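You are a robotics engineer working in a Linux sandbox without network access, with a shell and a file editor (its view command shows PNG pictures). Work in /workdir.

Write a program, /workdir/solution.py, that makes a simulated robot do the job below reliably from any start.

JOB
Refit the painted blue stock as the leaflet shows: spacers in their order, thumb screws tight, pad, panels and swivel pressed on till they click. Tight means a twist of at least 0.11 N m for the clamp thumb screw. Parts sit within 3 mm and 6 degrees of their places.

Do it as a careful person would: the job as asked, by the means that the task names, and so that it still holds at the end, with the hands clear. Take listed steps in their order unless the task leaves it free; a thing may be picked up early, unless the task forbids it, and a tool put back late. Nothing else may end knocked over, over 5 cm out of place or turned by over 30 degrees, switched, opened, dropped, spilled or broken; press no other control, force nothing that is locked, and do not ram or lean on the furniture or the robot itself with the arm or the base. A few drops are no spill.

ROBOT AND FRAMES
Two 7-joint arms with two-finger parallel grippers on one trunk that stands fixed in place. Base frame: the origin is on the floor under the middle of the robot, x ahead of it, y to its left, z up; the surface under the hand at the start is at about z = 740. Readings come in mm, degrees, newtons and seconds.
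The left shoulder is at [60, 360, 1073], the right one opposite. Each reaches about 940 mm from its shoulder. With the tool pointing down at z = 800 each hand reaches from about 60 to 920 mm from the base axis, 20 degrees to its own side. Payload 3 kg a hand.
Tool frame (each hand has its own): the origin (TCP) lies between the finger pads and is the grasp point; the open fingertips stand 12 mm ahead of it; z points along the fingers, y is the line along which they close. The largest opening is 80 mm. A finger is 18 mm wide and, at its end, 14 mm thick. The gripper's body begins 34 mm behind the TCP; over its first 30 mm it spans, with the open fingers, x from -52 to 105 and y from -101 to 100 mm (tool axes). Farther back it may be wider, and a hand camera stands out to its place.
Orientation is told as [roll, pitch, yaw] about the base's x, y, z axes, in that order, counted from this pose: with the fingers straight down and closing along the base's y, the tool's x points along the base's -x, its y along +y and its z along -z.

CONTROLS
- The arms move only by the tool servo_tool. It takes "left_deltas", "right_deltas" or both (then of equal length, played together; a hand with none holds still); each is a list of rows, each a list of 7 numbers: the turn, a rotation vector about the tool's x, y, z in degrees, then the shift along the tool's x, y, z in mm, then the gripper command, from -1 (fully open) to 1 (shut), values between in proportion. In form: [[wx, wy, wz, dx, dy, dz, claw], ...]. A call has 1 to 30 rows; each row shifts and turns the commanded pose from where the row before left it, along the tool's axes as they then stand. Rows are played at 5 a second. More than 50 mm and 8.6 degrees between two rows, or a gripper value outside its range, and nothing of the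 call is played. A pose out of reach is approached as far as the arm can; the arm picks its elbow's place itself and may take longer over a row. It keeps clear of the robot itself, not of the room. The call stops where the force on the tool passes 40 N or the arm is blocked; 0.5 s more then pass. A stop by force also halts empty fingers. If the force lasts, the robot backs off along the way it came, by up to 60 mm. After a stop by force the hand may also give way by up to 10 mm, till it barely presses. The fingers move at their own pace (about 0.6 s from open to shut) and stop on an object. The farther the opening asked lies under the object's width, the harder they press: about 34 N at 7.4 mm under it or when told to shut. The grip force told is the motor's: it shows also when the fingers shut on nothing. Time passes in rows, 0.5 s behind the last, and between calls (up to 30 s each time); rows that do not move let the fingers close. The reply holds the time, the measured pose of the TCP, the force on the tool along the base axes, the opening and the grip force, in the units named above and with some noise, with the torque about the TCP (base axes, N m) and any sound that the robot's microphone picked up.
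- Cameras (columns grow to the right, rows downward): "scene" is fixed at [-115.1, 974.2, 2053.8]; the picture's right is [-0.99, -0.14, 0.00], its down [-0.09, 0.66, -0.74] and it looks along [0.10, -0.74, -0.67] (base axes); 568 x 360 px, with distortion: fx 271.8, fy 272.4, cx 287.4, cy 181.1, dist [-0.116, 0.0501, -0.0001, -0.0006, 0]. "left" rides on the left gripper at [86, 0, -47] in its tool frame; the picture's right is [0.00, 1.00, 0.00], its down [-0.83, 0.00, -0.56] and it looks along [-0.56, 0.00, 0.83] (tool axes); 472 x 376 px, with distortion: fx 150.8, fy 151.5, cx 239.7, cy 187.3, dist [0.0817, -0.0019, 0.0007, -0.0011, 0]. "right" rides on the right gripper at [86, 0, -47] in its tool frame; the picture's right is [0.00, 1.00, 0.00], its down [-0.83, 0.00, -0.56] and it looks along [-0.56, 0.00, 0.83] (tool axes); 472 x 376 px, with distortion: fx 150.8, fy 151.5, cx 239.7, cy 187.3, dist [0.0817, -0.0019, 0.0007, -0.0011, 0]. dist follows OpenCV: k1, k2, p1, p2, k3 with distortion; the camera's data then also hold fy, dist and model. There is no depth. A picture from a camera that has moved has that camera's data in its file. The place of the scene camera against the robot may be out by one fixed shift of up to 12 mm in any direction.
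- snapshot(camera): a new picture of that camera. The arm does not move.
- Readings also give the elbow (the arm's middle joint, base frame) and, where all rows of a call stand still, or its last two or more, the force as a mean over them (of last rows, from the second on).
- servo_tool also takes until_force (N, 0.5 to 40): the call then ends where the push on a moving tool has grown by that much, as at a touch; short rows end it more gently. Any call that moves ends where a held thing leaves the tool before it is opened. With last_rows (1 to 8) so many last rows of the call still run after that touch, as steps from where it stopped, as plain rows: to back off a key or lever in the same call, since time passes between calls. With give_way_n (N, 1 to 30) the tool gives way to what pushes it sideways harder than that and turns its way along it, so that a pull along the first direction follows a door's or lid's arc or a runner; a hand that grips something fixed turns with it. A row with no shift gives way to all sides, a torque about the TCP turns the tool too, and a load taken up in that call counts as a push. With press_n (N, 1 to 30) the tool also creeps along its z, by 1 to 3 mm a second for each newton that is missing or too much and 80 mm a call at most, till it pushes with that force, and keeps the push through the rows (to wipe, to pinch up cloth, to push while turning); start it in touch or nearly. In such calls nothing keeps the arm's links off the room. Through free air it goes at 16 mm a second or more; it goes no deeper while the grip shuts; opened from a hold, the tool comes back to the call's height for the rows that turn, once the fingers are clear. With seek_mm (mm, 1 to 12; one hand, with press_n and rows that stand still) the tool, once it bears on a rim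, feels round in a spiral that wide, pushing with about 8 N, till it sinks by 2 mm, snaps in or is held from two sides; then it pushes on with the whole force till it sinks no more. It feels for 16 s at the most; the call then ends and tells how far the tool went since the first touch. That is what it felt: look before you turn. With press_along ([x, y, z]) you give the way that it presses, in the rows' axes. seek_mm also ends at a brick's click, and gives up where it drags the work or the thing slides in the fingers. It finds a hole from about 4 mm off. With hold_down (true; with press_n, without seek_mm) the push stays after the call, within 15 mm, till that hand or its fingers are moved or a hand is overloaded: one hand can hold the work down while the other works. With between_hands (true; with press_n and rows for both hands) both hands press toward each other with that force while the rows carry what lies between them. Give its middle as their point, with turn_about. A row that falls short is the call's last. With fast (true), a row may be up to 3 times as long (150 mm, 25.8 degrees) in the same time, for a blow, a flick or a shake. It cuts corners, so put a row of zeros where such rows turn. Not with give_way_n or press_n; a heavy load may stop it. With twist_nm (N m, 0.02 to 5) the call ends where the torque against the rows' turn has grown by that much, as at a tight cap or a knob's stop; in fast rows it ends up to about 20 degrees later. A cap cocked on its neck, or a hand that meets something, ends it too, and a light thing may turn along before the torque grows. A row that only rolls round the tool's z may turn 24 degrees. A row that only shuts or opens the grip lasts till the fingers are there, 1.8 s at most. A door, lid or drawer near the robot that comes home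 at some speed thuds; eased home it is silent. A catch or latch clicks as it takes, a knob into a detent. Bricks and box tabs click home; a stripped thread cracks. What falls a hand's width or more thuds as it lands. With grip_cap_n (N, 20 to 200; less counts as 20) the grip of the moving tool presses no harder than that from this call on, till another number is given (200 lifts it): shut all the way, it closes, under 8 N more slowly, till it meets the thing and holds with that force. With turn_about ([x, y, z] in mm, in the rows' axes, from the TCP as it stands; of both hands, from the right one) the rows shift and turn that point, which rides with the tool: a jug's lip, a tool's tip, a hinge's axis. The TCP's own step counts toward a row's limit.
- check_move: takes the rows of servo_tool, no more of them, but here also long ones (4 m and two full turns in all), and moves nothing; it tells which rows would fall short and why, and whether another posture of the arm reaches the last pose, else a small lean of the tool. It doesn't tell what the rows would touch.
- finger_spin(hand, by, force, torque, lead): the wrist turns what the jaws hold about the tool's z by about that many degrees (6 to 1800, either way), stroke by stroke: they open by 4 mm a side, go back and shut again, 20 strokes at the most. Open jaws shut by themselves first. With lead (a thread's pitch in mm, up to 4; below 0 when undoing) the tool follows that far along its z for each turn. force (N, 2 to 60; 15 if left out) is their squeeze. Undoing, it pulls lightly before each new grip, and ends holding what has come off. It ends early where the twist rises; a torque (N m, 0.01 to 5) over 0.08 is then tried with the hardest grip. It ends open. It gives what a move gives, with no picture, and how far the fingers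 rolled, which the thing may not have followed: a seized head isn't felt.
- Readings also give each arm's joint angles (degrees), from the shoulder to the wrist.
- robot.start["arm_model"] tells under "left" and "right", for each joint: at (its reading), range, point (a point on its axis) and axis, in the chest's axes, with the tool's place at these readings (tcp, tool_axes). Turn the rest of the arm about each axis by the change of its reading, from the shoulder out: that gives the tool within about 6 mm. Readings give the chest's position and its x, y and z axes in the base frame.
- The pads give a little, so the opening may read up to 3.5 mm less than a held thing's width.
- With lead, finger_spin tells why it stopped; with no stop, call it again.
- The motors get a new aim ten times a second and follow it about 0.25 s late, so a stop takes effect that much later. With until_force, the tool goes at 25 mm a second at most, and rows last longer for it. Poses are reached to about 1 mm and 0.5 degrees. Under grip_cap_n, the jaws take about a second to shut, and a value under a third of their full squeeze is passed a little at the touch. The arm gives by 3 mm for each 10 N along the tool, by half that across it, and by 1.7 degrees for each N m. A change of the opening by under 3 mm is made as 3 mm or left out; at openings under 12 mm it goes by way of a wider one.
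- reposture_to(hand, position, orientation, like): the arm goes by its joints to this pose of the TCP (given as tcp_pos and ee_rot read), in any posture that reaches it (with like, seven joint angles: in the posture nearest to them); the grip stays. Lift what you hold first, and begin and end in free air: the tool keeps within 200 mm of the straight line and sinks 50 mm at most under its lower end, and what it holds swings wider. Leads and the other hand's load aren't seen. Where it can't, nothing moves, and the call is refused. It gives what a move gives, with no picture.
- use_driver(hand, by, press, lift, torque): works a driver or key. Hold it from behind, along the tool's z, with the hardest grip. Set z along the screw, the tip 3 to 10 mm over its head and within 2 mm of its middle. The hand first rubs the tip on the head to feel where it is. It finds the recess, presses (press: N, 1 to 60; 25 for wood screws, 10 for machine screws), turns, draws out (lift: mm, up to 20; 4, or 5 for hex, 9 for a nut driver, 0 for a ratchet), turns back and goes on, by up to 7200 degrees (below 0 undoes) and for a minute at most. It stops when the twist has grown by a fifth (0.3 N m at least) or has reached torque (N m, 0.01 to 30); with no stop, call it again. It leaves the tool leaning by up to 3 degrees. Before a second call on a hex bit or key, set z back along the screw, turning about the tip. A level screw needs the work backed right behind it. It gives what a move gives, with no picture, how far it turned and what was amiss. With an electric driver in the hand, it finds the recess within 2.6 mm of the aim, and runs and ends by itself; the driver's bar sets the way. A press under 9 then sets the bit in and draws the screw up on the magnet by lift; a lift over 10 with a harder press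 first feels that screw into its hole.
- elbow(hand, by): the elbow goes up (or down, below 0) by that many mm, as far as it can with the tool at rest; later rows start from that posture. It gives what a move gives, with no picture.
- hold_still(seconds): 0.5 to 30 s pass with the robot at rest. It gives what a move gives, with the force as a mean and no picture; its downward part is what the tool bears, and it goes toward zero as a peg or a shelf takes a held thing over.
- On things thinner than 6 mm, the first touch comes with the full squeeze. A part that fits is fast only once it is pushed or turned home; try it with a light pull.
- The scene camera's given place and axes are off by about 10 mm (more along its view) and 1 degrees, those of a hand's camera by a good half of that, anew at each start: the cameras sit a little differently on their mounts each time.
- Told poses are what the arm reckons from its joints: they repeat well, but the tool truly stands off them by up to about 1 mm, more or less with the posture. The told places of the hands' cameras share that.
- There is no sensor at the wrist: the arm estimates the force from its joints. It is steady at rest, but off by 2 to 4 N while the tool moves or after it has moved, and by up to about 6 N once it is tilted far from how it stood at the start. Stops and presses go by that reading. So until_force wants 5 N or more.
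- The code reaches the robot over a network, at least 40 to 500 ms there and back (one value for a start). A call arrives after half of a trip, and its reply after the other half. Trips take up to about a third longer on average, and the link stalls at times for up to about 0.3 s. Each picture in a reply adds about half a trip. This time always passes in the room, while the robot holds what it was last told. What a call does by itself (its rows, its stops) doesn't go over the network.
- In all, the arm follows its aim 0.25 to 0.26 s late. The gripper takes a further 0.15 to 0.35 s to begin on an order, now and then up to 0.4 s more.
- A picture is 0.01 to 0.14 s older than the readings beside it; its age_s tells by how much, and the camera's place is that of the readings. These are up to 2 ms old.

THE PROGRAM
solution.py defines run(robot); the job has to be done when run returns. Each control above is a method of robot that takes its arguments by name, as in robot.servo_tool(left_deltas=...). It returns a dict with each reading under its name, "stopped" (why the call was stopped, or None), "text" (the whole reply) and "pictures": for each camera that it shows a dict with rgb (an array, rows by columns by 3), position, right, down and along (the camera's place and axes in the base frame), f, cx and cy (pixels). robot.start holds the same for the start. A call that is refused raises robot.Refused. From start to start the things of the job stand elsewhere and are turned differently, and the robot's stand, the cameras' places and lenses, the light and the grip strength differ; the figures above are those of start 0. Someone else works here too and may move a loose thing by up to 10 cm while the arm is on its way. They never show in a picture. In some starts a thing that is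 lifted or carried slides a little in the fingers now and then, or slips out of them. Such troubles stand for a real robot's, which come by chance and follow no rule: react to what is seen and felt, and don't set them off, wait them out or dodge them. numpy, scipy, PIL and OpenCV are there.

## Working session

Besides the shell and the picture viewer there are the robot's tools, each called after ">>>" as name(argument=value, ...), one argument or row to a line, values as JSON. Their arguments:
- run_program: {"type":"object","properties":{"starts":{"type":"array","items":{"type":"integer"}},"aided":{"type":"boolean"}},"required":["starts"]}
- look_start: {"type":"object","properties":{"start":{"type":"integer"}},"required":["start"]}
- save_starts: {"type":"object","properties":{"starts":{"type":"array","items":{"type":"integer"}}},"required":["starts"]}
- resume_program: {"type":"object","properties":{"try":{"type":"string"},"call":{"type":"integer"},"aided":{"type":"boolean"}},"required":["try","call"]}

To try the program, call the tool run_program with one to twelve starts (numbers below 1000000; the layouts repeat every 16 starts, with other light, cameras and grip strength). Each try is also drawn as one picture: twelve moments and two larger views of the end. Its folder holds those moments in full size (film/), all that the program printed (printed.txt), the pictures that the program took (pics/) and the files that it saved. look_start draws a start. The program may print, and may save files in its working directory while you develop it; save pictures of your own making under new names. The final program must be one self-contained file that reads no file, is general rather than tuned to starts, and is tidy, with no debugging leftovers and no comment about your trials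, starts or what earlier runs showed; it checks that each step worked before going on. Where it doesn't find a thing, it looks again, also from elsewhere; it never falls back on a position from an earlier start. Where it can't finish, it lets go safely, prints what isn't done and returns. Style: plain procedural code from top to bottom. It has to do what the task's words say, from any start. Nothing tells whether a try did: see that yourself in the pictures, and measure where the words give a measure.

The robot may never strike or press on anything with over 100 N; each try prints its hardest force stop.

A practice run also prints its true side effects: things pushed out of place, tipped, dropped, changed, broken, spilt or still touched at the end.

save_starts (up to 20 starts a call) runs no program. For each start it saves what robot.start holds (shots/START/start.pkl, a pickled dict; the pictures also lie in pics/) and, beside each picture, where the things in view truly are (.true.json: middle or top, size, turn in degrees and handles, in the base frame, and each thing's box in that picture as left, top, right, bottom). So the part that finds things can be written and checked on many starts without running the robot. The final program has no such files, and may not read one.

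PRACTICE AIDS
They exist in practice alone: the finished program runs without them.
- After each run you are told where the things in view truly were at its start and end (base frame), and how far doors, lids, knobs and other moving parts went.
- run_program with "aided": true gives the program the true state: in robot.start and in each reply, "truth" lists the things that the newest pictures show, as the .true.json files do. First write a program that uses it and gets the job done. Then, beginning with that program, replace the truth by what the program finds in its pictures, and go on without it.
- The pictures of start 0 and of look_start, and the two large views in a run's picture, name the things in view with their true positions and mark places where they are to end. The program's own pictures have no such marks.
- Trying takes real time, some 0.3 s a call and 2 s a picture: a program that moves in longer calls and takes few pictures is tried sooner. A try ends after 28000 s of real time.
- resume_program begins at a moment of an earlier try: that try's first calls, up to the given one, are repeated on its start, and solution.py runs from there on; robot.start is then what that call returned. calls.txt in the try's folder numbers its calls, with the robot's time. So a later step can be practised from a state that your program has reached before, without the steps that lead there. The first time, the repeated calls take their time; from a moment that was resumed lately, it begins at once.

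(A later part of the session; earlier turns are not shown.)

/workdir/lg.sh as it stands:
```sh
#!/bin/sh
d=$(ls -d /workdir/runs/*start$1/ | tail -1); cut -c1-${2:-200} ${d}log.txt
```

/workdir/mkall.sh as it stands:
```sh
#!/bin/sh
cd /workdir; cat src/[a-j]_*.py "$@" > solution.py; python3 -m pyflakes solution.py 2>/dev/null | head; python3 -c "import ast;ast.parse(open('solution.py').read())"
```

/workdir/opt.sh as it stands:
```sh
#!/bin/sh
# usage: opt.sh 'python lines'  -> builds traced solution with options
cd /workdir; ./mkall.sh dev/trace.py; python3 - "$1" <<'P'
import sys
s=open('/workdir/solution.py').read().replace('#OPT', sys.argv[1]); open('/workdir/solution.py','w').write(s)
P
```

```bash
cd /workdir && ./lg.sh 3 210 | grep -v " far \|stock" | head -90
```

```text
  29    30 calibrated right [-1.7 -0.5 -9.1  0.3 -0.2 -0.2] [129.5 122.1 109.7]
  58    64 calibrated left [ 5.3 -0.5 -1.   0.2  0.4 -0.4] [136.9 126.6 113. ]
  58    64   survey
  87    95    leaflet [ 166. -108.    0.] 3.0 score 0.58
  87    95 PART rubber panel real 48
 113   129    fit rubber panel score 0.65 at [-62.6 324.9 759.8] yaw -53.9 tilt 0.6 | err [ 0.6  1.1 -0.1] true yaw -144.0 tilt 0 pics [25]
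 114   129   pick left rubber panel cost 3.0 lean [ 0.4 -0.4] yaw -54 at [ 0.  0. 12.] cant 0
 120   140    picked w 36.0
 126   146    inhand rubber panel shift [-0.2  0.7 -1. ] turn [-0.8 -0.2  0.1] w 37.4 at [ 24.   99.9 824.9] yaw -0.4 tilt 0.7 | err [ 0.3  0.2 -0. ] true yaw -90.0 tilt 2 pic 29
 129   151      feel left [ -0.   -0.  -13.5] went 9.1 at [ 24.3  97.6 816.8] F [ 0.6 -0.6  0.9] stop
 136   162      feel left [ -0.  -0. -16.] went 9.4 at [ 24.   98.9 829.6] F [ 1.1 -1.6 -0.4] stop
 137   163      press left 14 at [ 24.3  98.7 829.2] F [-5.   1.6 16.2]
 138   163       heard: snap
 138   164      press left 22 at [ 24.4  99.  828.4] F [-7.   2.7 21.9]
 151   176    fit rubber panel score 0.72 at [ 25.1  99.1 803.6] yaw -0.1 tilt 1.0 | err [ 0.4  0.4 -0.3] true yaw -90.0 tilt 0 pics [30]
 151   176   home rubber panel
 151   176 PART carbon panel real 85
 177   200    fit carbon panel score 0.49 at [129.2  57.7 747.2] yaw 2.9 tilt 27.3 | err [ 0.8  1.1 -0.3] true yaw -87.0 tilt 29 pics [36]
 191   221    fit second thumb screw score 0.30 at [128.5 143.2 754. ] yaw -158.9 tilt 71.5 | err [0.6 0.2 1. ] true yaw -37.0 tilt 67 pics [39]
 191   221    fit second thumb screw score 0.30 at [128.5 143.1 753.9] yaw -126.9 tilt 71.4 | err [0.7 0.1 1. ] true yaw -37.0 tilt 67 pics [39]
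 191   221    fit second thumb screw score 0.05 at [166.2  63.  757.8] yaw -135.1 tilt 82.3 | err [ 27.4 -67.2   7.1] true yaw -37.0 tilt 67 pics [39]
 191   221    fit second thumb screw score 0.02 at [231.5 104.  756.4] yaw 125.5 tilt 78.7 | err [100.5 -47.2   5. ] true yaw -37.0 tilt 67 pics [39]
 192   221   carry second thumb screw to [-140.    70.   766.5] yaw 135
 192   221   pick left second thumb screw cost 22.4 lean [-22.6  -3.6] yaw -93 at [18.1  7.5  3.4] cant 0
 198   248 TROUBLE <run_path>.Trouble: the second thumb screw was not gripped well ['f', 'refit', 'bring', 'drop_in', 'fetch', 'set_aside', 'rearrange', 'f', 'carry', 'f', 'pick']
 200   252 PART carbon panel real 137
 200   252   survey
 229   279    leaflet [ 170. -112.    0.] 4.5 score 0.60
 257   308    fit carbon panel score 0.42 at [129.2  57.6 747.1] yaw 2.7 tilt 27.8 | err [ 0.9  1.1 -0.4] true yaw -87.0 tilt 29 pics [53]
 271   326    fit second thumb screw score 0.17 at [139.3 135.3 754.3] yaw -175.3 tilt 111.1 | err [-22.   -0.1   8.8] true yaw -64.0 tilt 66 pics [56]
 271   326    fit second thumb screw score 0.31 at [138.3 135.4 754.3] yaw -175.9 tilt 64.5 | err [-0.1  0.9 -1.1] true yaw -64.0 tilt 66 pics [56]
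 271   326    fit second thumb screw score 0.04 at [188.3  95.9 749. ] yaw 173.4 tilt 68.8 | err [ 50.1 -40.4  -5.6] true yaw -64.0 tilt 66 pics [56]
 271   326    fit second thumb screw score 0.01 at [163.1  98.7 755.3] yaw 120.8 tilt 80.2 | err [ 14.2 -48.2   3.2] true yaw -64.0 tilt 66 pics [56]
 272   326   carry second thumb screw to [-140.    70.   766.5] yaw 135
 272   326   pick left second thumb screw cost 22.4 lean [-22.5   2. ] yaw -89 at [18.1  7.5  3.4] cant 0
 280   361    picked w 10.8
 284   366    inhand second thumb screw shift [0. 0. 0.] turn [0. 0. 0.] w 10.8 at [-140.    70.9  826.4] yaw 45.2 tilt 67.1 | err [-4.5 -0.7 -2.4] true yaw -43.0 tilt 87 pic 60
 287   373      feel left [ -0.  -0. -21.] went 14.2 at [-142.9   77.8  785.3] F [-0.9 -0.7  2.2] stop
 304   389    fit carbon panel score 0.55 at [129.1  57.4 747.5] yaw 3.1 tilt 26.9 | err [0.7 0.8 0.1] true yaw -87.0 tilt 29 pics [61]
 305   389   nudge carbon panel from [133.4 -18.6 767. ] (array([ 0.,  7., -0.]), 14.033312054948935) by [ -0.1 100.    0. ]
 312   411      feel left [ -0.1 100.    0. ] went 100.8 at [133.9  82.2 766.6] F [ 2.8  0.4 -0.6] 
 329   426    fit carbon panel score 0.56 at [121.8 151.1 747.2] yaw 5.2 tilt 26.7 | err [ 0.4  0.6 -0.2] true yaw -84.0 tilt 29 pics [65]
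 330   426   nudge carbon panel from [ 92.1 151.5 767.5] (array([ 0., 11., -0.]), 0.03331205494893726) by [20.  0.  0.]
 339   459      feel left [20.  0.  0.] went 19.9 at [112.  151.4 767.9] F [ 1.6 -1.   0. ] 
 357   476    fit carbon panel score 0.61 at [133.2 151.  746.9] yaw 0.3 tilt 27.4 | err [ 0.8  0.4 -0.6] true yaw -90.0 tilt 29 pics [69]
 358   476   nudge carbon panel from [141.5 150.9 778.2] (array([ 0., -0.,  0.]), 179.22829594897945) by [-18.    0.2 -10. ]
 367   495      feel left [-18.    0.2 -10. ] went 20.7 at [123. 151. 769.] F [ 1.1 -0.9  3.4] 
 385   516    fit carbon panel score 0.53 at [130.6 151.2 747.6] yaw -0.0 tilt 0.8 | err [0.9 0.6 0.2] true yaw -90.0 tilt 0 pics [73]
 386   516   pick left carbon panel cost 16.3 lean [-0.1  6.2] yaw -90 at [ 0.5 15.  15.5] cant 7
 392   529    picked w 31.2
 398   535    inhand carbon panel shift [0.1 0.3 0.5] turn [ 3.2 -0.1 -0.1] w 31.2 at [ 24.8 -47.  822.8] yaw -0.2 tilt 3.4 | err [ 1.2  1.4 -0.6] true yaw -90.0 tilt 1 pic 77
 400   539      feel left [ -0.   -0.  -13.5] went 10.5 at [ 24.6 -32.6 820.3] F [0.9 1.9 6.9] 
 406   548      feel left [ -0.  -0. -16.] went 9.4 at [ 24.6 -47.2 826.6] F [ 1.2 -0.2  0.1] stop
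 407   550      press left 14 at [ 25.6 -47.3 826.3] F [-3.7  2.5 15.7]
 408   551      press left 22 at [ 25.6 -47.4 826.2] F [-5.1  3.6 22.4]
 409   551       heard: snap
 409   552      press left 26 at [ 25.5 -47.4 825.3] F [-7.1  5.8 25. ]
 422   563    fit carbon panel score 0.75 at [ 25.5 -47.8 803.7] yaw -0.1 tilt 0.3 | err [ 0.9  0.5 -0.7] true yaw -90.0 tilt 0 pics [78]
 422   563   home carbon panel
 423   565 END real 327
 424   565 FINAL rubber panel [ 1.  -0.4 -0.1] yaw 0.0 tilt 0
 424   565 FINAL carbon panel [-0.3 -0.5  0.4] yaw 0.0 tilt 0
```

```bash
cd /workdir && rm -rf src_c8 && cp -r src src_c8 && ./opt.sh 'MAXTRY=5'
```

```text
(no output)
```

>>> run_program(
  starts=[26,19,16,17,18,20],
  aided=true,
)

```text
start 26: the program ran to its end; ended at 1522 s after 1056 calls; force stops 0; side effects: none; picture: runs/053_start26/film.png
truly, at the start (base frame, mm): white butt spacer middle [685.0, -264.0, 771.0], turned 0.0 degrees; grey butt spacer middle [685.0, -159.0, 771.0], turned 0.0 degrees; orange butt spacer middle [685.0, -212.0, 771.0], turned 0.0 degrees; blue cheek rest middle [505.0, -42.0, 771.0], turned 41.0 degrees; black recoil pad middle [685.0, -318.0, 771.0], turned 0.0 degrees; clamp thumb screw middle [477.0, 475.0, 765.0], turned -105.0 degrees; clamp thumb screw middle [579.0, 106.0, 765.0], turned 53.0 degrees; carbon side panel middle [789.0, 401.0, 755.0], turned -163.0 degrees; rubber grip panel middle [554.0, 252.0, 762.0], turned 21.0 degrees; push button swivel middle [519.0, 345.0, 784.0], turned 0.0 degrees; blue butt stock middle [676.0, 142.0, 785.0], turned -90.0 degrees; beige work board middle [630.0, 70.0, 764.0], turned -90.0 degrees; stock leaflet middle [933.0, -2.0, 873.0], turned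 -93.0 degrees
truly, at the end (base frame, mm): white butt spacer middle [675.0, -27.0, 784.0], turned -1.0 degrees; grey butt spacer middle [674.0, -36.0, 784.0], turned -1.0 degrees; orange butt spacer middle [674.0, -44.0, 784.0], turned -1.0 degrees; blue cheek rest middle [636.0, 71.0, 785.0], turned -91.0 degrees; black recoil pad middle [674.0, -61.0, 785.0], turned -1.0 degrees; clamp thumb screw middle [649.0, 109.0, 808.0], turned 166.0 degrees; clamp thumb screw middle [648.0, 31.0, 808.0], turned -163.0 degrees; carbon side panel middle [699.0, 96.0, 805.0], turned -91.0 degrees; rubber grip panel middle [701.0, 242.0, 806.0], turned -91.0 degrees; push button swivel middle [706.0, 0.0, 815.0], turned -92.0 degrees; blue butt stock middle [676.0, 144.0, 785.0], turned -91.0 degrees; beige work board middle [630.0, 71.0, 764.0], turned -90.0 degrees; stock leaflet middle [933.0, -2.0, 873.0], turned -93.0 degrees
trying again: the orange spacer has slipped
done

start 19: the program ran to its end; ended at 1833 s after 1060 calls; force stops 0; side effects: none; picture: runs/053_start19/film.png
truly, at the start (base frame, mm): white butt spacer middle [635.0, -364.0, 771.0], turned 0.0 degrees; grey butt spacer middle [635.0, -259.0, 771.0], turned 0.0 degrees; orange butt spacer middle [635.0, -312.0, 771.0], turned 0.0 degrees; blue cheek rest middle [458.0, -405.0, 771.0], turned -170.0 degrees; black recoil pad middle [635.0, -418.0, 771.0], turned 0.0 degrees; clamp thumb screw middle [766.0, 186.0, 749.0], turned -37.0 degrees; clamp thumb screw middle [477.0, 54.0, 766.0], turned 89.0 degrees; carbon side panel middle [755.0, 100.0, 748.0], turned -87.0 degrees; rubber grip panel middle [563.0, 367.0, 762.0], turned -144.0 degrees; push button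 swivel middle [469.0, 245.0, 784.0], turned 0.0 degrees; blue butt stock middle [626.0, 43.0, 785.0], turned -90.0 degrees; beige work board middle [580.0, -30.0, 764.0], turned -90.0 degrees
truly, at the end (base frame, mm): white butt spacer middle [627.0, -128.0, 784.0], turned -1.0 degrees; grey butt spacer middle [627.0, -136.0, 784.0], turned -1.0 degrees; orange butt spacer middle [627.0, -144.0, 784.0], turned -1.0 degrees; blue cheek rest middle [589.0, -30.0, 785.0], turned -91.0 degrees; black recoil pad middle [626.0, -162.0, 785.0], turned -1.0 degrees; clamp thumb screw middle [600.0, -70.0, 808.0], turned 165.0 degrees; carbon side panel middle [755.0, 100.0, 748.0], turned -87.0 degrees; rubber grip panel middle [654.0, 141.0, 806.0], turned -91.0 degrees; stock leaflet middle [892.0, -58.0, 873.0], turned -86.0 degrees; blue butt stock middle [628.0, 43.0, 785.0], turned -91.0 degrees; beige work board middle [580.0, -29.0, 764.0], turned -90.0 degrees
trying again: the carbon panel cannot be gripped for its seat
trying again: the carbon panel cannot be gripped for its seat
trying again: the carbon panel cannot be gripped for its seat
trying again: the carbon panel cannot be gripped for its seat
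trying again: the carbon panel cannot be gripped for its seat

start 16: the program ran to its end; ended at 1377 s after 959 calls; force stops 0; side effects: none; picture: runs/053_start16/film.png
truly, at the start (base frame, mm): white butt spacer middle [685.0, -314.0, 771.0], turned 0.0 degrees; grey butt spacer middle [685.0, -209.0, 771.0], turned 0.0 degrees; orange butt spacer middle [685.0, -262.0, 771.0], turned 0.0 degrees; blue cheek rest middle [513.0, -399.0, 771.0], turned 156.0 degrees; black recoil pad middle [685.0, -368.0, 771.0], turned 0.0 degrees; clamp thumb screw middle [567.0, 453.0, 765.0], turned 56.0 degrees; clamp thumb screw middle [528.0, 129.0, 765.0], turned -60.0 degrees; carbon side panel middle [745.0, 370.0, 764.0], turned 167.0 degrees; rubber grip panel middle [584.0, 346.0, 763.0], turned 107.0 degrees; push button swivel middle [519.0, 295.0, 784.0], turned 0.0 degrees; blue butt stock middle [676.0, 92.0, 785.0], turned -90.0 degrees; beige work board middle [630.0, 20.0, 764.0], turned -90.0 degrees; brass rod guide middle [765.0, 545.0, 767.0], turned -90.0 degrees; wooden rod handle middle [910.0, 495.0, 811.0], turned -90.0 degrees; stock leaflet middle [960.0, 78.0, 873.0], turned -87.0 degrees
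truly, at the end (base frame, mm): white butt spacer middle [675.0, -78.0, 784.0], turned -1.0 degrees; grey butt spacer middle [676.0, -86.0, 784.0], turned -1.0 degrees; orange butt spacer middle [675.0, -94.0, 784.0], turned -1.0 degrees; blue cheek rest middle [637.0, 20.0, 785.0], turned -90.0 degrees; black recoil pad middle [675.0, -111.0, 785.0], turned -1.0 degrees; clamp thumb screw middle [649.0, -19.0, 808.0], turned 20.0 degrees; clamp thumb screw middle [650.0, 58.0, 808.0], turned -165.0 degrees; carbon side panel middle [700.0, 46.0, 805.0], turned 89.0 degrees; rubber grip panel middle [702.0, 192.0, 806.0], turned 90.0 degrees; push button swivel middle [707.0, -51.0, 815.0], turned -91.0 degrees; blue butt stock middle [677.0, 94.0, 785.0], turned -91.0 degrees; beige work board middle [630.0, 20.0, 764.0], turned -90.0 degrees; stock leaflet middle [960.0, 78.0, 873.0], turned -87.0 degrees
done

start 17: the program ran to its end; ended at 712 s after 638 calls; force stops 1, the hardest at 40 N; side effects: none; picture: runs/053_start17/film.png
truly, at the start (base frame, mm): white butt spacer middle [585.0, -214.0, 771.0], turned 0.0 degrees; grey butt spacer middle [585.0, -109.0, 771.0], turned 0.0 degrees; orange butt spacer middle [585.0, -162.0, 771.0], turned 0.0 degrees; blue cheek rest middle [417.0, -43.0, 771.0], turned 140.0 degrees; black recoil pad middle [585.0, -268.0, 771.0], turned 0.0 degrees; clamp thumb screw middle [358.0, 242.0, 749.0], turned -129.0 degrees; clamp thumb screw middle [474.0, 115.0, 765.0], turned -51.0 degrees; carbon side panel middle [637.0, 502.0, 764.0], turned -179.0 degrees; rubber grip panel middle [444.0, 339.0, 762.0], turned 69.0 degrees; push button swivel middle [419.0, 395.0, 784.0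], turned 0.0 degrees; blue butt stock middle [576.0, 193.0, 785.0], turned -90.0 degrees; beige work board middle [530.0, 120.0, 764.0], turned -90.0 degrees; stock leaflet middle [813.0, 137.0, 873.0], turned -89.0 degrees
truly, at the end (base frame, mm): white butt spacer middle [577.0, 23.0, 784.0], turned 0.0 degrees; grey butt spacer middle [577.0, 15.0, 784.0], turned 0.0 degrees; orange butt spacer middle [578.0, 7.0, 784.0], turned 0.0 degrees; blue cheek rest middle [457.0, 113.0, 771.0], turned 0.0 degrees; black recoil pad middle [574.0, -30.0, 771.0], turned 1.0 degrees; clamp thumb screw middle [358.0, 242.0, 749.0], turned -129.0 degrees; clamp thumb screw middle [450.0, 239.0, 762.0], turned 6.0 degrees; carbon side panel middle [637.0, 503.0, 764.0], turned -179.0 degrees; rubber grip panel middle [444.0, 340.0, 762.0], turned 69.0 degrees; push button swivel middle [419.0, 396.0, 784.0], turned 0.0 degrees; beige work board middle [530.0, 121.0, 764.0], turned -90.0 degrees; blue butt stock middle [576.0, 195.0, 785.0], turned -90.0 degrees; stock leaflet middle [813.0, 137.0, 873.0], turned -89.0 degrees
trying again: the two hands were stopped
trying again: the left arm does not reach
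trying again: the left arm does not reach
trying again: the left arm does not reach
trying again: the left arm does not reach

start 18: the program ran to its end; ended at 1497 s after 972 calls; force stops 1, the hardest at 40 N; side effects: none; picture: runs/053_start18/film.png
truly, at the start (base frame, mm): white butt spacer middle [635.0, -264.0, 771.0], turned 0.0 degrees; grey butt spacer middle [635.0, -159.0, 771.0], turned 0.0 degrees; orange butt spacer middle [635.0, -212.0, 771.0], turned 0.0 degrees; blue cheek rest middle [466.0, -235.0, 771.0], turned 93.0 degrees; black recoil pad middle [635.0, -318.0, 771.0], turned 0.0 degrees; clamp thumb screw middle [739.0, 278.0, 765.0], turned -77.0 degrees; clamp thumb screw middle [459.0, 192.0, 765.0], turned -54.0 degrees; carbon side panel middle [680.0, 420.0, 764.0], turned -90.0 degrees; rubber grip panel middle [617.0, 392.0, 762.0], turned -178.0 degrees; push button swivel middle [469.0, 345.0, 784.0], turned 0.0 degrees; blue butt stock middle [626.0, 142.0, 785.0], turned -90.0 degrees; beige work board middle [580.0, 70.0, 764.0], turned -90.0 degrees; stock leaflet middle [928.0, 192.0, 873.0], turned -88.0 degrees
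truly, at the end (base frame, mm): white butt spacer middle [628.0, -27.0, 784.0], turned 0.0 degrees; grey butt spacer middle [628.0, -35.0, 784.0], turned 0.0 degrees; orange butt spacer middle [628.0, -44.0, 784.0], turned 0.0 degrees; blue cheek rest middle [588.0, 70.0, 785.0], turned -91.0 degrees; black recoil pad middle [628.0, -61.0, 785.0], turned 0.0 degrees; clamp thumb screw middle [601.0, 31.0, 808.0], turned 151.0 degrees; clamp thumb screw middle [601.0, 109.0, 808.0], turned 79.0 degrees; carbon side panel middle [651.0, 97.0, 805.0], turned -90.0 degrees; rubber grip panel middle [651.0, 243.0, 806.0], turned 90.0 degrees; push button swivel middle [659.0, 0.0, 815.0], turned -91.0 degrees; blue butt stock middle [627.0, 144.0, 785.0], turned -90.0 degrees; beige work board middle [580.0, 71.0, 764.0], turned -90.0 degrees; stock leaflet middle [928.0, 192.0, 873.0], turned -88.0 degrees
done

start 20: the program ran to its end; ended at 1343 s after 939 calls; force stops 0; side effects: none; picture: runs/053_start20/film.png
truly, at the start (base frame, mm): white butt spacer middle [585.0, -214.0, 771.0], turned 0.0 degrees; grey butt spacer middle [585.0, -109.0, 771.0], turned 0.0 degrees; orange butt spacer middle [585.0, -162.0, 771.0], turned 0.0 degrees; blue cheek rest middle [413.0, 1.0, 771.0], turned 151.0 degrees; black recoil pad middle [585.0, -268.0, 771.0], turned 0.0 degrees; clamp thumb screw middle [513.0, 422.0, 766.0], turned -32.0 degrees; clamp thumb screw middle [501.0, 502.0, 766.0], turned -54.0 degrees; carbon side panel middle [698.0, 448.0, 755.0], turned 47.0 degrees; push button swivel middle [419.0, 395.0, 784.0], turned 0.0 degrees; blue butt stock middle [576.0, 192.0, 785.0], turned -90.0 degrees; beige work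 board middle [530.0, 120.0, 764.0], turned -90.0 degrees; wooden rod handle middle [810.0, 595.0, 811.0], turned -90.0 degrees; brass rod guide middle [665.0, 645.0, 767.0], turned -90.0 degrees; stock leaflet middle [844.0, 108.0, 873.0], turned -87.0 degrees; yellow spout cap middle [760.0, 665.0, 772.0], turned -90.0 degrees
truly, at the end (base frame, mm): white butt spacer middle [576.0, 22.0, 784.0], turned -1.0 degrees; grey butt spacer middle [576.0, 14.0, 784.0], turned -1.0 degrees; orange butt spacer middle [576.0, 6.0, 784.0], turned -1.0 degrees; blue cheek rest middle [537.0, 120.0, 785.0], turned -91.0 degrees; black recoil pad middle [575.0, -11.0, 785.0], turned -1.0 degrees; clamp thumb screw middle [550.0, 159.0, 808.0], turned 92.0 degrees; clamp thumb screw middle [549.0, 81.0, 808.0], turned -168.0 degrees; carbon side panel middle [600.0, 146.0, 805.0], turned 89.0 degrees; rubber grip panel middle [602.0, 292.0, 806.0], turned 89.0 degrees; push button swivel middle [606.0, 50.0, 815.0], turned -91.0 degrees; blue butt stock middle [577.0, 194.0, 785.0], turned -91.0 degrees; beige work board middle [530.0, 121.0, 764.0], turned -90.0 degrees; stock leaflet middle [844.0, 108.0, 873.0], turned -87.0 degrees
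done
```

```bash
cd /workdir; python3 dg.py 053 2>&1 | cut -c1-260; ./lg.sh 17 230 | grep -v " far " | tail -62
```

```text
053_start16 [' 958  1377 END real 901'] whit@120[h] grey@189[h] oran@262[h] reco@328[h] chee@472[hhh] firs@561[Ch] seco@664[h] rubb@747[h] carb@814[h] swiv@883[hhhh]
      whi 1.0/0, gre 1.0/0, ora 1.0/0, rec 0.5/0, che 1.4/1, fir 1.0/0, sec 0.3/0, rub 0.7/1, car 0.5/0, swi 1.2/0
053_start17 [] whit@83[CCh] grey@224[h] oran@294[h] reco@363[S !the two hands were stopped [refit, bring, bring_pad, pinch_on, creep_both, shift_both]] reco@433[ !the left arm does not reach [refit, bring, bring_pad, pinch_on, pinch, lower, travel]] reco@487[ 
      
053_start18 [' 971  1497 END real 938'] whit@119[h] grey@195[h] oran@268[h] reco@337[h] chee@470[Chhh] firs@581[Ch] seco@692[h] rubb@777[h] carb@846[hhS] swiv@914[h]
      whi 1.0/0, gre 1.0/0, ora 1.0/0, rec 0.8/0, che 1.7/-1, fir 0.5/0, sec 0.5/0, rub 0.6/0, car 0.5/0, swi 1.2/-1
053_start19 [] whit@87[Ch] grey@192[h] oran@263[h] reco@329[h] chee@467[h] firs@549[h] seco@623[Ch] rubb@735[h] carb@798[ !the carbon panel cannot be gripped for its seat [refit, bring, drop_in, fetch]] carb@826[ !the carbon panel cannot be gripped for its sea
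      
053_start20 [' 938  1342 END real 843'] whit@83[Ch] grey@180[h] oran@252[h] reco@315[h] chee@462[h] firs@543[Ch] seco@658[hh] rubb@741[h] carb@804[h] swiv@876[h]
      whi 1.0/0, gre 1.0/0, ora 1.0/0, rec 0.5/0, che 1.4/0, fir 0.7/0, sec 0.3/0, rub 0.7/0, car 0.5/0, swi 1.2/0
053_start26 ['1055  1522 END real 926'] whit@116[CCh] grey@267[h] oran@338[S !the orange spacer has slipped [refit, bring, bring_spacer, slide_in, level, touch_down, trav] oran@374[h] reco@454[h] chee@598[hhhh] firs@694[h] seco@765[h] rubb@835[h] carb@903[hhhh
      whi 1.0/0, gre 1.0/0, ora 1.0/0, rec 0.5/0, che 1.4/0, fir 0.7/0, sec 0.3/0, rub 0.7/0, car 0.5/0, swi 1.2/-1
 201   246      feel right [ 0.  22.  -0.1] went 17.7 at [   3.3 -184.8  804.2] F [-0.4 -3.6 -0.6] stop
 210   261      feel right [ 0.  32.1 -0.1] went 25.3 at [   3.4 -185.7  794.5] F [-1.1 -1.4  2.3] stop
 224   273    stock [  1.4   0.9 782.9] yaw 0.0 err [ 0.7 -0.1 -2.1] yaw 0.0
 224   273    fit white spacer score 0.84 at [   3.3 -171.1  783.8] yaw 0.2 tilt 0.6 | err [ 1.6 -1.1 -0.2] true yaw 0.0 tilt 90 pics [41]
 224   273   home white spacer
 224   273 PART grey spacer real 202
 236   281    stock [  1.6   0.8 782.8] yaw -0.1 err [ 0.9 -0.2 -2.2] yaw 0.0
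 248   289    fit grey spacer score 0.35 at [  10.7 -303.   771.6] yaw 0.2 tilt 1.3 | err [ 1.1 -1.   0.6] true yaw 0.0 tilt 90 pics [47]
 249   289   pick right grey spacer cost 17.5 lean [-1.2 -0.3] yaw 0 at [ 0.  0. 20.] cant 0
 258   299    picked w 7.3
 265   309      feel right [ -0.  -0. -21.] went 13.9 at [   3.4 -214.5  791.5] F [-0.8  0.   1.4] stop
 266   311      press right 12 at [   3.8 -214.1  791.4] F [-3.8 -2.7 12.1]
 270   316      feel right [ 0.  11.5 -0.1] went 11.7 at [   3.1 -199.9  804.6] F [-1.2 -2.4  0.6] 
 271   318      feel right [ 0.  22.  -0.1] went 7.4 at [   3.2 -192.5  804.7] F [-1.  -3.8  0.5] stop
 280   333      feel right [ 0.  33.8 -0.2] went 24.9 at [   3.5 -193.6  795.5] F [-0.2 -1.2  1.1] stop
 294   345    stock [  1.8   0.4 783.3] yaw -0.4 err [ 1.1 -0.6 -1.7] yaw 0.0
 294   345    fit grey spacer score 0.45 at [   2.4 -178.4  785. ] yaw 0.4 tilt 0.6 | err [ 0.7 -0.4  1. ] true yaw 0.0 tilt 90 pics [51]
 294   345   home grey spacer
 294   345 PART orange spacer real 251
 306   352    stock [  1.6   0.8 783. ] yaw -0.0 err [ 0.9 -0.2 -2. ] yaw 0.0
 318   360    fit orange spacer score 0.57 at [  10.9 -355.2  770.9] yaw 0.2 tilt 0.3 | err [ 1.4 -0.2 -0.1] true yaw 0.0 tilt 90 pics [57]
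 319   360   pick right orange spacer cost 13.5 lean [-0.2  0.2] yaw 0 at [ 0.  0. 20.] cant 0
 324   366    picked w 7.2
 331   377      feel right [ -0.  -0. -21.] went 14.2 at [   3.3 -213.9  791.4] F [-1.6 -1.   2.8] stop
 332   378      press right 12 at [   3.6 -213.7  791.1] F [-2.7 -3.2 10.8]
 339   386      feel right [ 0.  11.5 -0.1] went 11.1 at [   3.2 -200.5  804.7] F [ 0.  -4.6 -0.2] 
 340   387      feel right [ 0.  22.  -0.1] went 0.0 at [   3.4 -200.5  804.6] F [-0.1 -4.1  0.4] stop
 349   402      feel right [ 0.  33.9 -0.2] went 25.5 at [   3.6 -201.2  794.8] F [-1.1 -3.8  0.4] stop
 363   414    stock [  1.7   0.9 782.8] yaw -0.1 err [ 0.9 -1.1 -2.2] yaw 0.0
 363   414    fit orange spacer score 0.58 at [   3.3 -186.6  784.4] yaw 0.5 tilt 0.5 | err [ 0.7 -0.6  0.4] true yaw 0.0 tilt 90 pics [61]
 363   414   home orange spacer
 363   414 PART recoil pad real 299
 375   421    stock [  1.5   1.  782.9] yaw 0.0 err [ 0.8 -1.  -2.1] yaw 0.0
 387   432    fit recoil pad score 0.69 at [  10.6 -461.3  770.7] yaw 0.2 tilt 0.6 | err [ 1.  -1.3 -0.3] true yaw 0.0 tilt 90 pics [67]
 388   432   pick right recoil pad cost 13.5 lean [-0.6 -0. ] yaw 0 at [ 0.  0. 20.] cant 0
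 393   439    picked w 24.7
 397   448      feel right [ -0.  -0. -21.] went 14.0 at [   3.3 -224.2  791.3] F [-0.5  0.   1.9] stop
 398   450      press right 12 at [   3.4 -224.1  791.2] F [-3.5  0.1 11.9]
 414   462    fit recoil pad score 0.42 at [   3.5 -224.1  770.7] yaw -0.1 tilt 0.3 | err [ 0.9 -1.1 -0.3] true yaw 0.0 tilt 90 pics [71]
 427   487      pinched L [ -72.3 -226.5  779.9] [-19.6  -3.1  -0.5] R [  78.8 -229.3  780.1] [18.4 -0.5  0.6]
 431   491       STOP stopped in row 3 (left hand): the force on the tool passed its limit at 40 N (the readings are from after the stop); the commanded pose is now the mea
 431   492 TROUBLE <run_path>.Trouble: the two hands were stopped ['f', 'refit', 'bring', 'bring_pad', 'pinch_on', 'f', 'creep_both', 'shift_both']
 433   496 PART recoil pad real 358
 433   496   survey
 465   528    leaflet [138. -60.   0.] 1.5 score 0.62
 477   536    stock [  1.8   1.9 784.1] yaw 0.0 err [ 1.1 -0.1 -0.9] yaw 0.0
 485   550 TROUBLE <run_path>.Trouble: the left arm does not reach ['f', 'refit', 'bring', 'bring_pad', 'pinch_on', 'f', 'pinch', 'lower', 'travel']
 487   554 PART recoil pad real 386
 487   554   survey
 518   581    leaflet [138. -60.   0.] 1.5 score 0.58
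 530   591    stock [  1.6   1.6 784.1] yaw 0.0 err [ 0.9 -0.4 -0.9] yaw 0.0
 535   601 TROUBLE <run_path>.Trouble: the left arm does not reach ['f', 'refit', 'bring', 'bring_pad', 'pinch_on', 'f', 'pinch', 'lower', 'travel']
 537   605 PART recoil pad real 411
 537   605   survey
 569   633    leaflet [138. -60.   0.] 1.5 score 0.61
 581   642    stock [  1.6   1.6 784.2] yaw 0.0 err [ 0.9 -0.4 -0.8] yaw 0.0
 585   652 TROUBLE <run_path>.Trouble: the left arm does not reach ['f', 'refit', 'bring', 'bring_pad', 'pinch_on', 'f', 'pinch', 'lower', 'travel']
 587   656 PART recoil pad real 434
 587   656   survey
 617   683    leaflet [142. -60.   0.] 1.5 score 0.61
 631   698    stock [  1.7   1.6 784.2] yaw 0.0 err [ 1.  -0.4 -0.8] yaw 0.0
 636   708 TROUBLE <run_path>.Trouble: the left arm does not reach ['f', 'refit', 'bring', 'bring_pad', 'pinch_on', 'f', 'pinch', 'lower', 'travel']
```

```bash
cd /workdir && ./lg.sh 18 230 | grep -B14 -A14 "STOP" | head -60; ./lg.sh 19 200 | grep -v " far " | grep -A14 "PART carbon" | head -34
```

```text
 607   758   carry first thumb screw to [-160.    45.   766.5] yaw 90
 607   758   pick left first thumb screw cost 6.0 lean [ 0.4 -0.2] yaw -120 at [6. 0. 0.] cant 0
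 613   795    picked w 25.2
 616   800    inhand first thumb screw shift [-0.1  0.  -0.4] turn [ 0.   0.5 -0.1] w 25.2 at [-159.9   45.2  827.1] yaw -0.5 tilt 66.6 | err [-0.7 -0.5  1.1] true yaw 34.0 tilt 67 pic 96
 618   806      feel left [ -0.  -0. -21.] went 13.6 at [-158.1   44.9  773.1] F [-0.1 -0.1  2.2] stop
 633   818    fit first thumb screw score 0.36 at [-159.5   44.8  766.4] yaw 159.3 tilt 67.9 | err [-0.2  0.2  0.7] true yaw 34.0 tilt 67 pics [97]
 633   818    fit first thumb screw score 0.36 at [-159.4   44.8  766.4] yaw -176.7 tilt 67.3 | err [-0.2  0.3  0.6] true yaw 34.0 tilt 67 pics [97]
 634   818   pick left first thumb screw cost 3.2 lean [  0.4 -52.9] yaw -180 at [0.5 0.  1.9] cant 0
 644   840    picked w 25.2
 659   848    inhand first thumb screw shift [-0.   0.6 -0.6] turn [-0.4 -0.7  0.2] w 25.2 at [-23.3 -34.5 846.8] yaw 59.5 tilt 0.6 | err [ 0.5 -0.2  1.3] true yaw 75.0 tilt 1 pic 101
 661   852      feel left [ -0.   -0.  -13.5] went 9.7 at [-24.5 -33.4 829. ] F [0.4 0.9 0.6] stop
 671   863       fingers rolled: 720.0
 677   912       fingers rolled: 720.0
 679   974       fingers rolled: 672.0
 679   974       STOP the twist at the wrist rose to the torque asked for
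 692  1039    stock [  0.5   1.9 784.7] yaw 0.1 err [ 1.2  0.4 -0.3] yaw 0.0
 692  1039    fit first thumb screw score 0.38 at [-25.9 -33.4 821.9] yaw 4.5 tilt 3.1 | err [1.5 0.1 1.4] true yaw 79.0 tilt 0 pics [102]
 692  1039   home first thumb screw
 692  1039 PART second thumb screw real 705
 704  1048    stock [ -0.3   0.8 785.7] yaw 0.1 err [ 0.4 -0.7  0.7] yaw 0.0
 717  1058    fit second thumb screw score 0.40 at [-163.1  121.9  766.7] yaw 56.1 tilt 68.3 | err [0.4 0.1 0. ] true yaw -163.0 tilt 66 pics [108]
 717  1058    fit second thumb screw score 0.39 at [-163.1  121.9  766.7] yaw 8.6 tilt 67.7 | err [ 0.4  0.1 -0.1] true yaw -163.0 tilt 66 pics [108]
 718  1058   pick left second thumb screw cost 6.5 lean [-12.5   9.7] yaw 52 at [1.6 0.  1.2] cant 0
 724  1073    picked w 25.2
 730  1081    inhand second thumb screw shift [-0.   0.3 -0. ] turn [-0.2 -0.9  0.6] w 25.2 at [ -24.6 -113.3  866.9] yaw 179.8 tilt 0.9 | err [0.3 0.3 0.4] true yaw 165.0 tilt 1 pic 112
 736  1088      feel left [ -0.   -0.  -13.5] went 9.6 at [ -27.6 -112.4  830.2] F [-1.  -0.5 -0.2] stop
 746  1101       fingers rolled: 720.0
 752  1158       fingers rolled: 720.0
 758  1215       fingers rolled: 720.0
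 764  1272       fingers rolled: 2.0
 764  1272       STOP the twist at the wrist rose to the torque asked for
 777  1297    stock [  0.2   0.6 785.9] yaw 0.1 err [-0.1 -1.   0.9] yaw 0.0
 777  1297    fit second thumb screw score 0.37 at [ -25.2 -111.5  822.4] yaw -1.1 tilt 3.4 | err [ 0.6 -0.8  1.9] true yaw 151.0 tilt 0 pics [113]
 777  1297   home second thumb screw
 777  1297 PART rubber panel real 840
 789  1306    stock [  1.    2.2 784.7] yaw -0.0 err [ 0.7  0.7 -0.3] yaw 0.0
 801  1314    fit rubber panel score 0.68 at [ -9.2 249.4 760.2] yaw 92.6 tilt 25.2 | err [ 1.3 -0.1  0.1] true yaw -178.0 tilt 25 pics [119]
 802  1314   pick left rubber panel cost 4.0 lean [-1.2 25.2] yaw 3 at [ 0.  0. 16.] cant 0
 811  1328    picked w 54.6
 817  1335    inhand rubber panel shift [0.  0.9 1.4] turn [-0.1 -1.3 -0.1] w 57.0 at [ 25.8 100.6 822.5] yaw 0.1 tilt 1.2 | err [ 0.4 -0.9 -0.4] true yaw 90.0 tilt 0 pic 123
 822  1341      feel left [ -0.   -0.  -13.5] went 10.3 at [ 24.1  99.5 822.3] F [ 0.1 -2.   3.1] stop
 831  1354      feel left [ -0.  -0. -16.] went 10.0 at [ 25.3 100.7 829.4] F [0.4 0.2 3.5] stop
 832  1355      press left 14 at [ 25.6 100.5 829.2] F [-2.1  1.  13.8]
 833  1355       heard: snap
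 833  1356      press left 22 at [ 25.3 100.5 828. ] F [-6.4  1.8 21.6]
--
 846  1367   home rubber panel
 846  1367 PART carbon panel real 875
 858  1375    stock [  0.9   1.9 784.6] yaw 0.0 err [ 0.6  0.3 -0.4] yaw 0.0
 870  1384    fit carbon panel score 0.70 at [ 54.3 277.9 764.1] yaw 0.1 tilt 0.4 | err [0.9 0.4 0.7] true yaw -90.0 tilt 0 pics [130]
 871  1384   pick left carbon panel cost 4.5 lean [ 0.1 -0.4] yaw -90 at [  0.  -15.   13.5] cant 0
 876  1394    picked w 30.9
 882  1401    inhand carbon panel shift [-0.4  1.  -0.2] turn [0.7 0.6 0.2] w 30.9 at [ 26.5 -46.6 823.7] yaw -0.1 tilt 1.4 | err [ 1.2 -1.2 -0.7] true yaw -90.0 tilt 1 pic 134
 884  1404      feel left [ -0.   -0.  -13.5] went 4.3 at [ 24.4 -60.4 824.1] F [-1.9  0.6  1.6] stop
 887  1409      feel left [ -0.   -0.  -13.5] went 9.8 at [ 23.9 -60.5 818.6] F [-0.3 -0.6  2.9] stop
 897  1423      feel left [ -0.  -0. -16.] went 9.6 at [ 25.5 -45.8 826.6] F [-1.3  0.1  2.2] stop
 898  1424      press left 14 at [ 25.9 -46.  826.5] F [-2.9  1.7 14.1]
 899  1425      press left 22 at [ 25.9 -46.1 826.3] F [-6.2  3.6 22.2]
 900  1426      press left 26 at [ 25.9 -46.2 826.3] F [-7.9  4.4 26.2]
 901  1426       heard: snap
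 798  1481 PART carbon panel real 860
 810  1494    stock [  2.3  -0.  785. ] yaw -1.0 err [ 0.8 -0.6 -0. ] yaw -1.0
 824  1509    fit carbon panel score 0.58 at [129.   57.3 748.3] yaw 2.9 tilt 26.5 | err [ 0.8 -0.2  0.9] true yaw -87.0 tilt 29 pics [125]
 824  1509 TROUBLE <run_path>.Trouble: the carbon panel cannot be gripped for its seat ['f', 'refit', 'bring', 'drop_in', 'fetch']
 826  1519 PART carbon panel real 880
 826  1519   survey
 855  1554    leaflet [ 166. -108.    0.] 3.0 score 0.60
 868  1573    stock [  2.1   0.2 785.3] yaw -1.0 err [ 0.6 -0.4  0.3] yaw -1.0
 882  1588    fit carbon panel score 0.57 at [129.2  57.6 748.4] yaw 3.0 tilt 26.2 | err [0.9 0.  0.9] true yaw -87.0 tilt 29 pics [138]
 882  1588 TROUBLE <run_path>.Trouble: the carbon panel cannot be gripped for its seat ['f', 'refit', 'bring', 'drop_in', 'fetch']
 884  1600 PART carbon panel real 915
 884  1600   survey
 913  1634    leaflet [ 166. -104.    0.] 3.0 score 0.61
 927  1654    stock [  2.2  -0.  785.1] yaw -1.0 err [ 0.7 -0.6  0.1] yaw -1.0
 941  1669    fit carbon panel score 0.59 at [129.2  57.4 748.3] yaw 3.0 tilt 26.5 | err [ 0.9 -0.2  0.8] true yaw -87.0 tilt 29 pics [151]
 941  1669 TROUBLE <run_path>.Trouble: the carbon panel cannot be gripped for its seat ['f', 'refit', 'bring', 'drop_in', 'fetch']
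 943  1680 PART carbon panel real 952
 943  1680   survey
 972  1712    leaflet [ 166. -108.    0.] 3.0 score 0.62
 985  1729    stock [  2.    0.2 785.1] yaw -1.0 err [ 0.5 -0.4  0.1] yaw -1.0
 999  1744    fit carbon panel score 0.61 at [129.1  57.4 748.2] yaw 2.9 tilt 26.1 | err [ 0.8 -0.2  0.7] true yaw -87.0 tilt 29 pics [164]
 999  1744 TROUBLE <run_path>.Trouble: the carbon panel cannot be gripped for its seat ['f', 'refit', 'bring', 'drop_in', 'fetch']
1001  1754 PART carbon panel real 986
1001  1754   survey
1031  1787    leaflet [ 170. -112.    0.] 3.0 score 0.60
1044  1804    stock [  2.   -0.1 785.3] yaw -1.0 err [ 0.4 -0.6  0.3] yaw -1.0
1058  1819    fit carbon panel score 0.59 at [129.3  57.3 748.1] yaw 3.1 tilt 26.4 | err [ 1.  -0.2  0.6] true yaw -87.0 tilt 29 pics [177]
1058  1819 TROUBLE <run_path>.Trouble: the carbon panel cannot be gripped for its seat ['f', 'refit', 'bring', 'drop_in', 'fetch']
```

```bash
cd /workdir && ./lg.sh 18 250 | tail -32 | head -22;  sed -n '424,434p' runs/053_start17/calls.txt | cut -c1-400; sed -n '480,487p' runs/053_start17/calls.txt | cut -c1-400; head -3 runs/053_start17/calls.txt | cut -c1-300
```

```text
 898  1424      press left 14 at [ 25.9 -46.  826.5] F [-2.9  1.7 14.1]
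 899  1425      press left 22 at [ 25.9 -46.1 826.3] F [-6.2  3.6 22.2]
 900  1426      press left 26 at [ 25.9 -46.2 826.3] F [-7.9  4.4 26.2]
 901  1426       heard: snap
 901  1426       STOP stopped in row 3 (left hand): the force on the tool passed its limit at 40 N (the readings are from after the stop); the commanded pose is now the mea
 901  1428      press left 30 at [ 27.  -45.9 825.4] F [-0.6 -0.5  1. ]
 914  1439    stock [  0.8   1.9 784.7] yaw 0.1 err [ 0.6  0.4 -0.3] yaw 0.0
 914  1439    fit carbon panel score 0.61 at [ 24.9 -45.6 804.3] yaw 0.4 tilt 0.4 | err [ 0.6 -0.1 -0.1] true yaw -90.0 tilt 0 pics [135]
 914  1439   home carbon panel
 914  1439 PART swivel real 911
 926  1450    stock [  0.4   2.1 784.5] yaw -0.0 err [ 0.1  0.6 -0.5] yaw 0.0
 938  1459    fit swivel score 0.44 at [-155.7  202.8  779.4] yaw 89.9 tilt 0.2 | err [0.9 0.1 1.1] true yaw 0.0 tilt 0 pics [141]
 939  1459   pick left swivel cost 0.0 lean [-0.2  0.1] yaw 11 at [0.  0.  8.5] cant 0
 944  1466    picked w 12.6
 950  1474    inhand swivel shift [-0.   0.8  0.7] turn [ 0.6  2.  -0.2] w 12.6 at [  33.6 -141.7  830.1] yaw 0.3 tilt 2.3 | err [ 0.5 -0.5  0.8] true yaw -90.0 tilt 0 pic 145
 953  1479      feel left [ -0.   -0.  -13.5] went 10.8 at [  32.1 -142.3  819.8] F [-0.6  0.8  3.4] stop
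 954  1479       heard: snap
 954  1480      press left 12 at [  32.1 -142.5  818.3] F [-3.1  0.9  9.2]
 970  1494    stock [  0.7   2.1 784.5] yaw -0.0 err [ 0.4  0.5 -0.5] yaw 0.0
 970  1494    fit swivel score 0.44 at [  33.1 -142.6  809.4] yaw 0.0 tilt 0.1 | err [ 0.9 -0.2  0. ] true yaw -91.0 tilt 0 pics [146]
 970  1494   home swivel
 971  1497 END real 938
424 481.1 s servo_tool
425 483.0 s servo_tool
426 484.8 s servo_tool
427 487.0 s servo_tool
428 488.2 s servo_tool
429 489.6 s servo_tool
430 491.0 s servo_tool
431 492.2 s servo_tool
432 493.8 s servo_tool
433 496.2 s servo_tool
434 499.4 s servo_tool
480 542.5 s servo_tool
481 543.3 s servo_tool
482 544.1 s servo_tool
483 544.9 s servo_tool
484 549.4 s servo_tool
485 550.3 s servo_tool
486 551.1 s servo_tool
487 553.5 s servo_tool
1 2.5 s servo_tool
2 2.6 s check_move
3 5.1 s servo_tool
```

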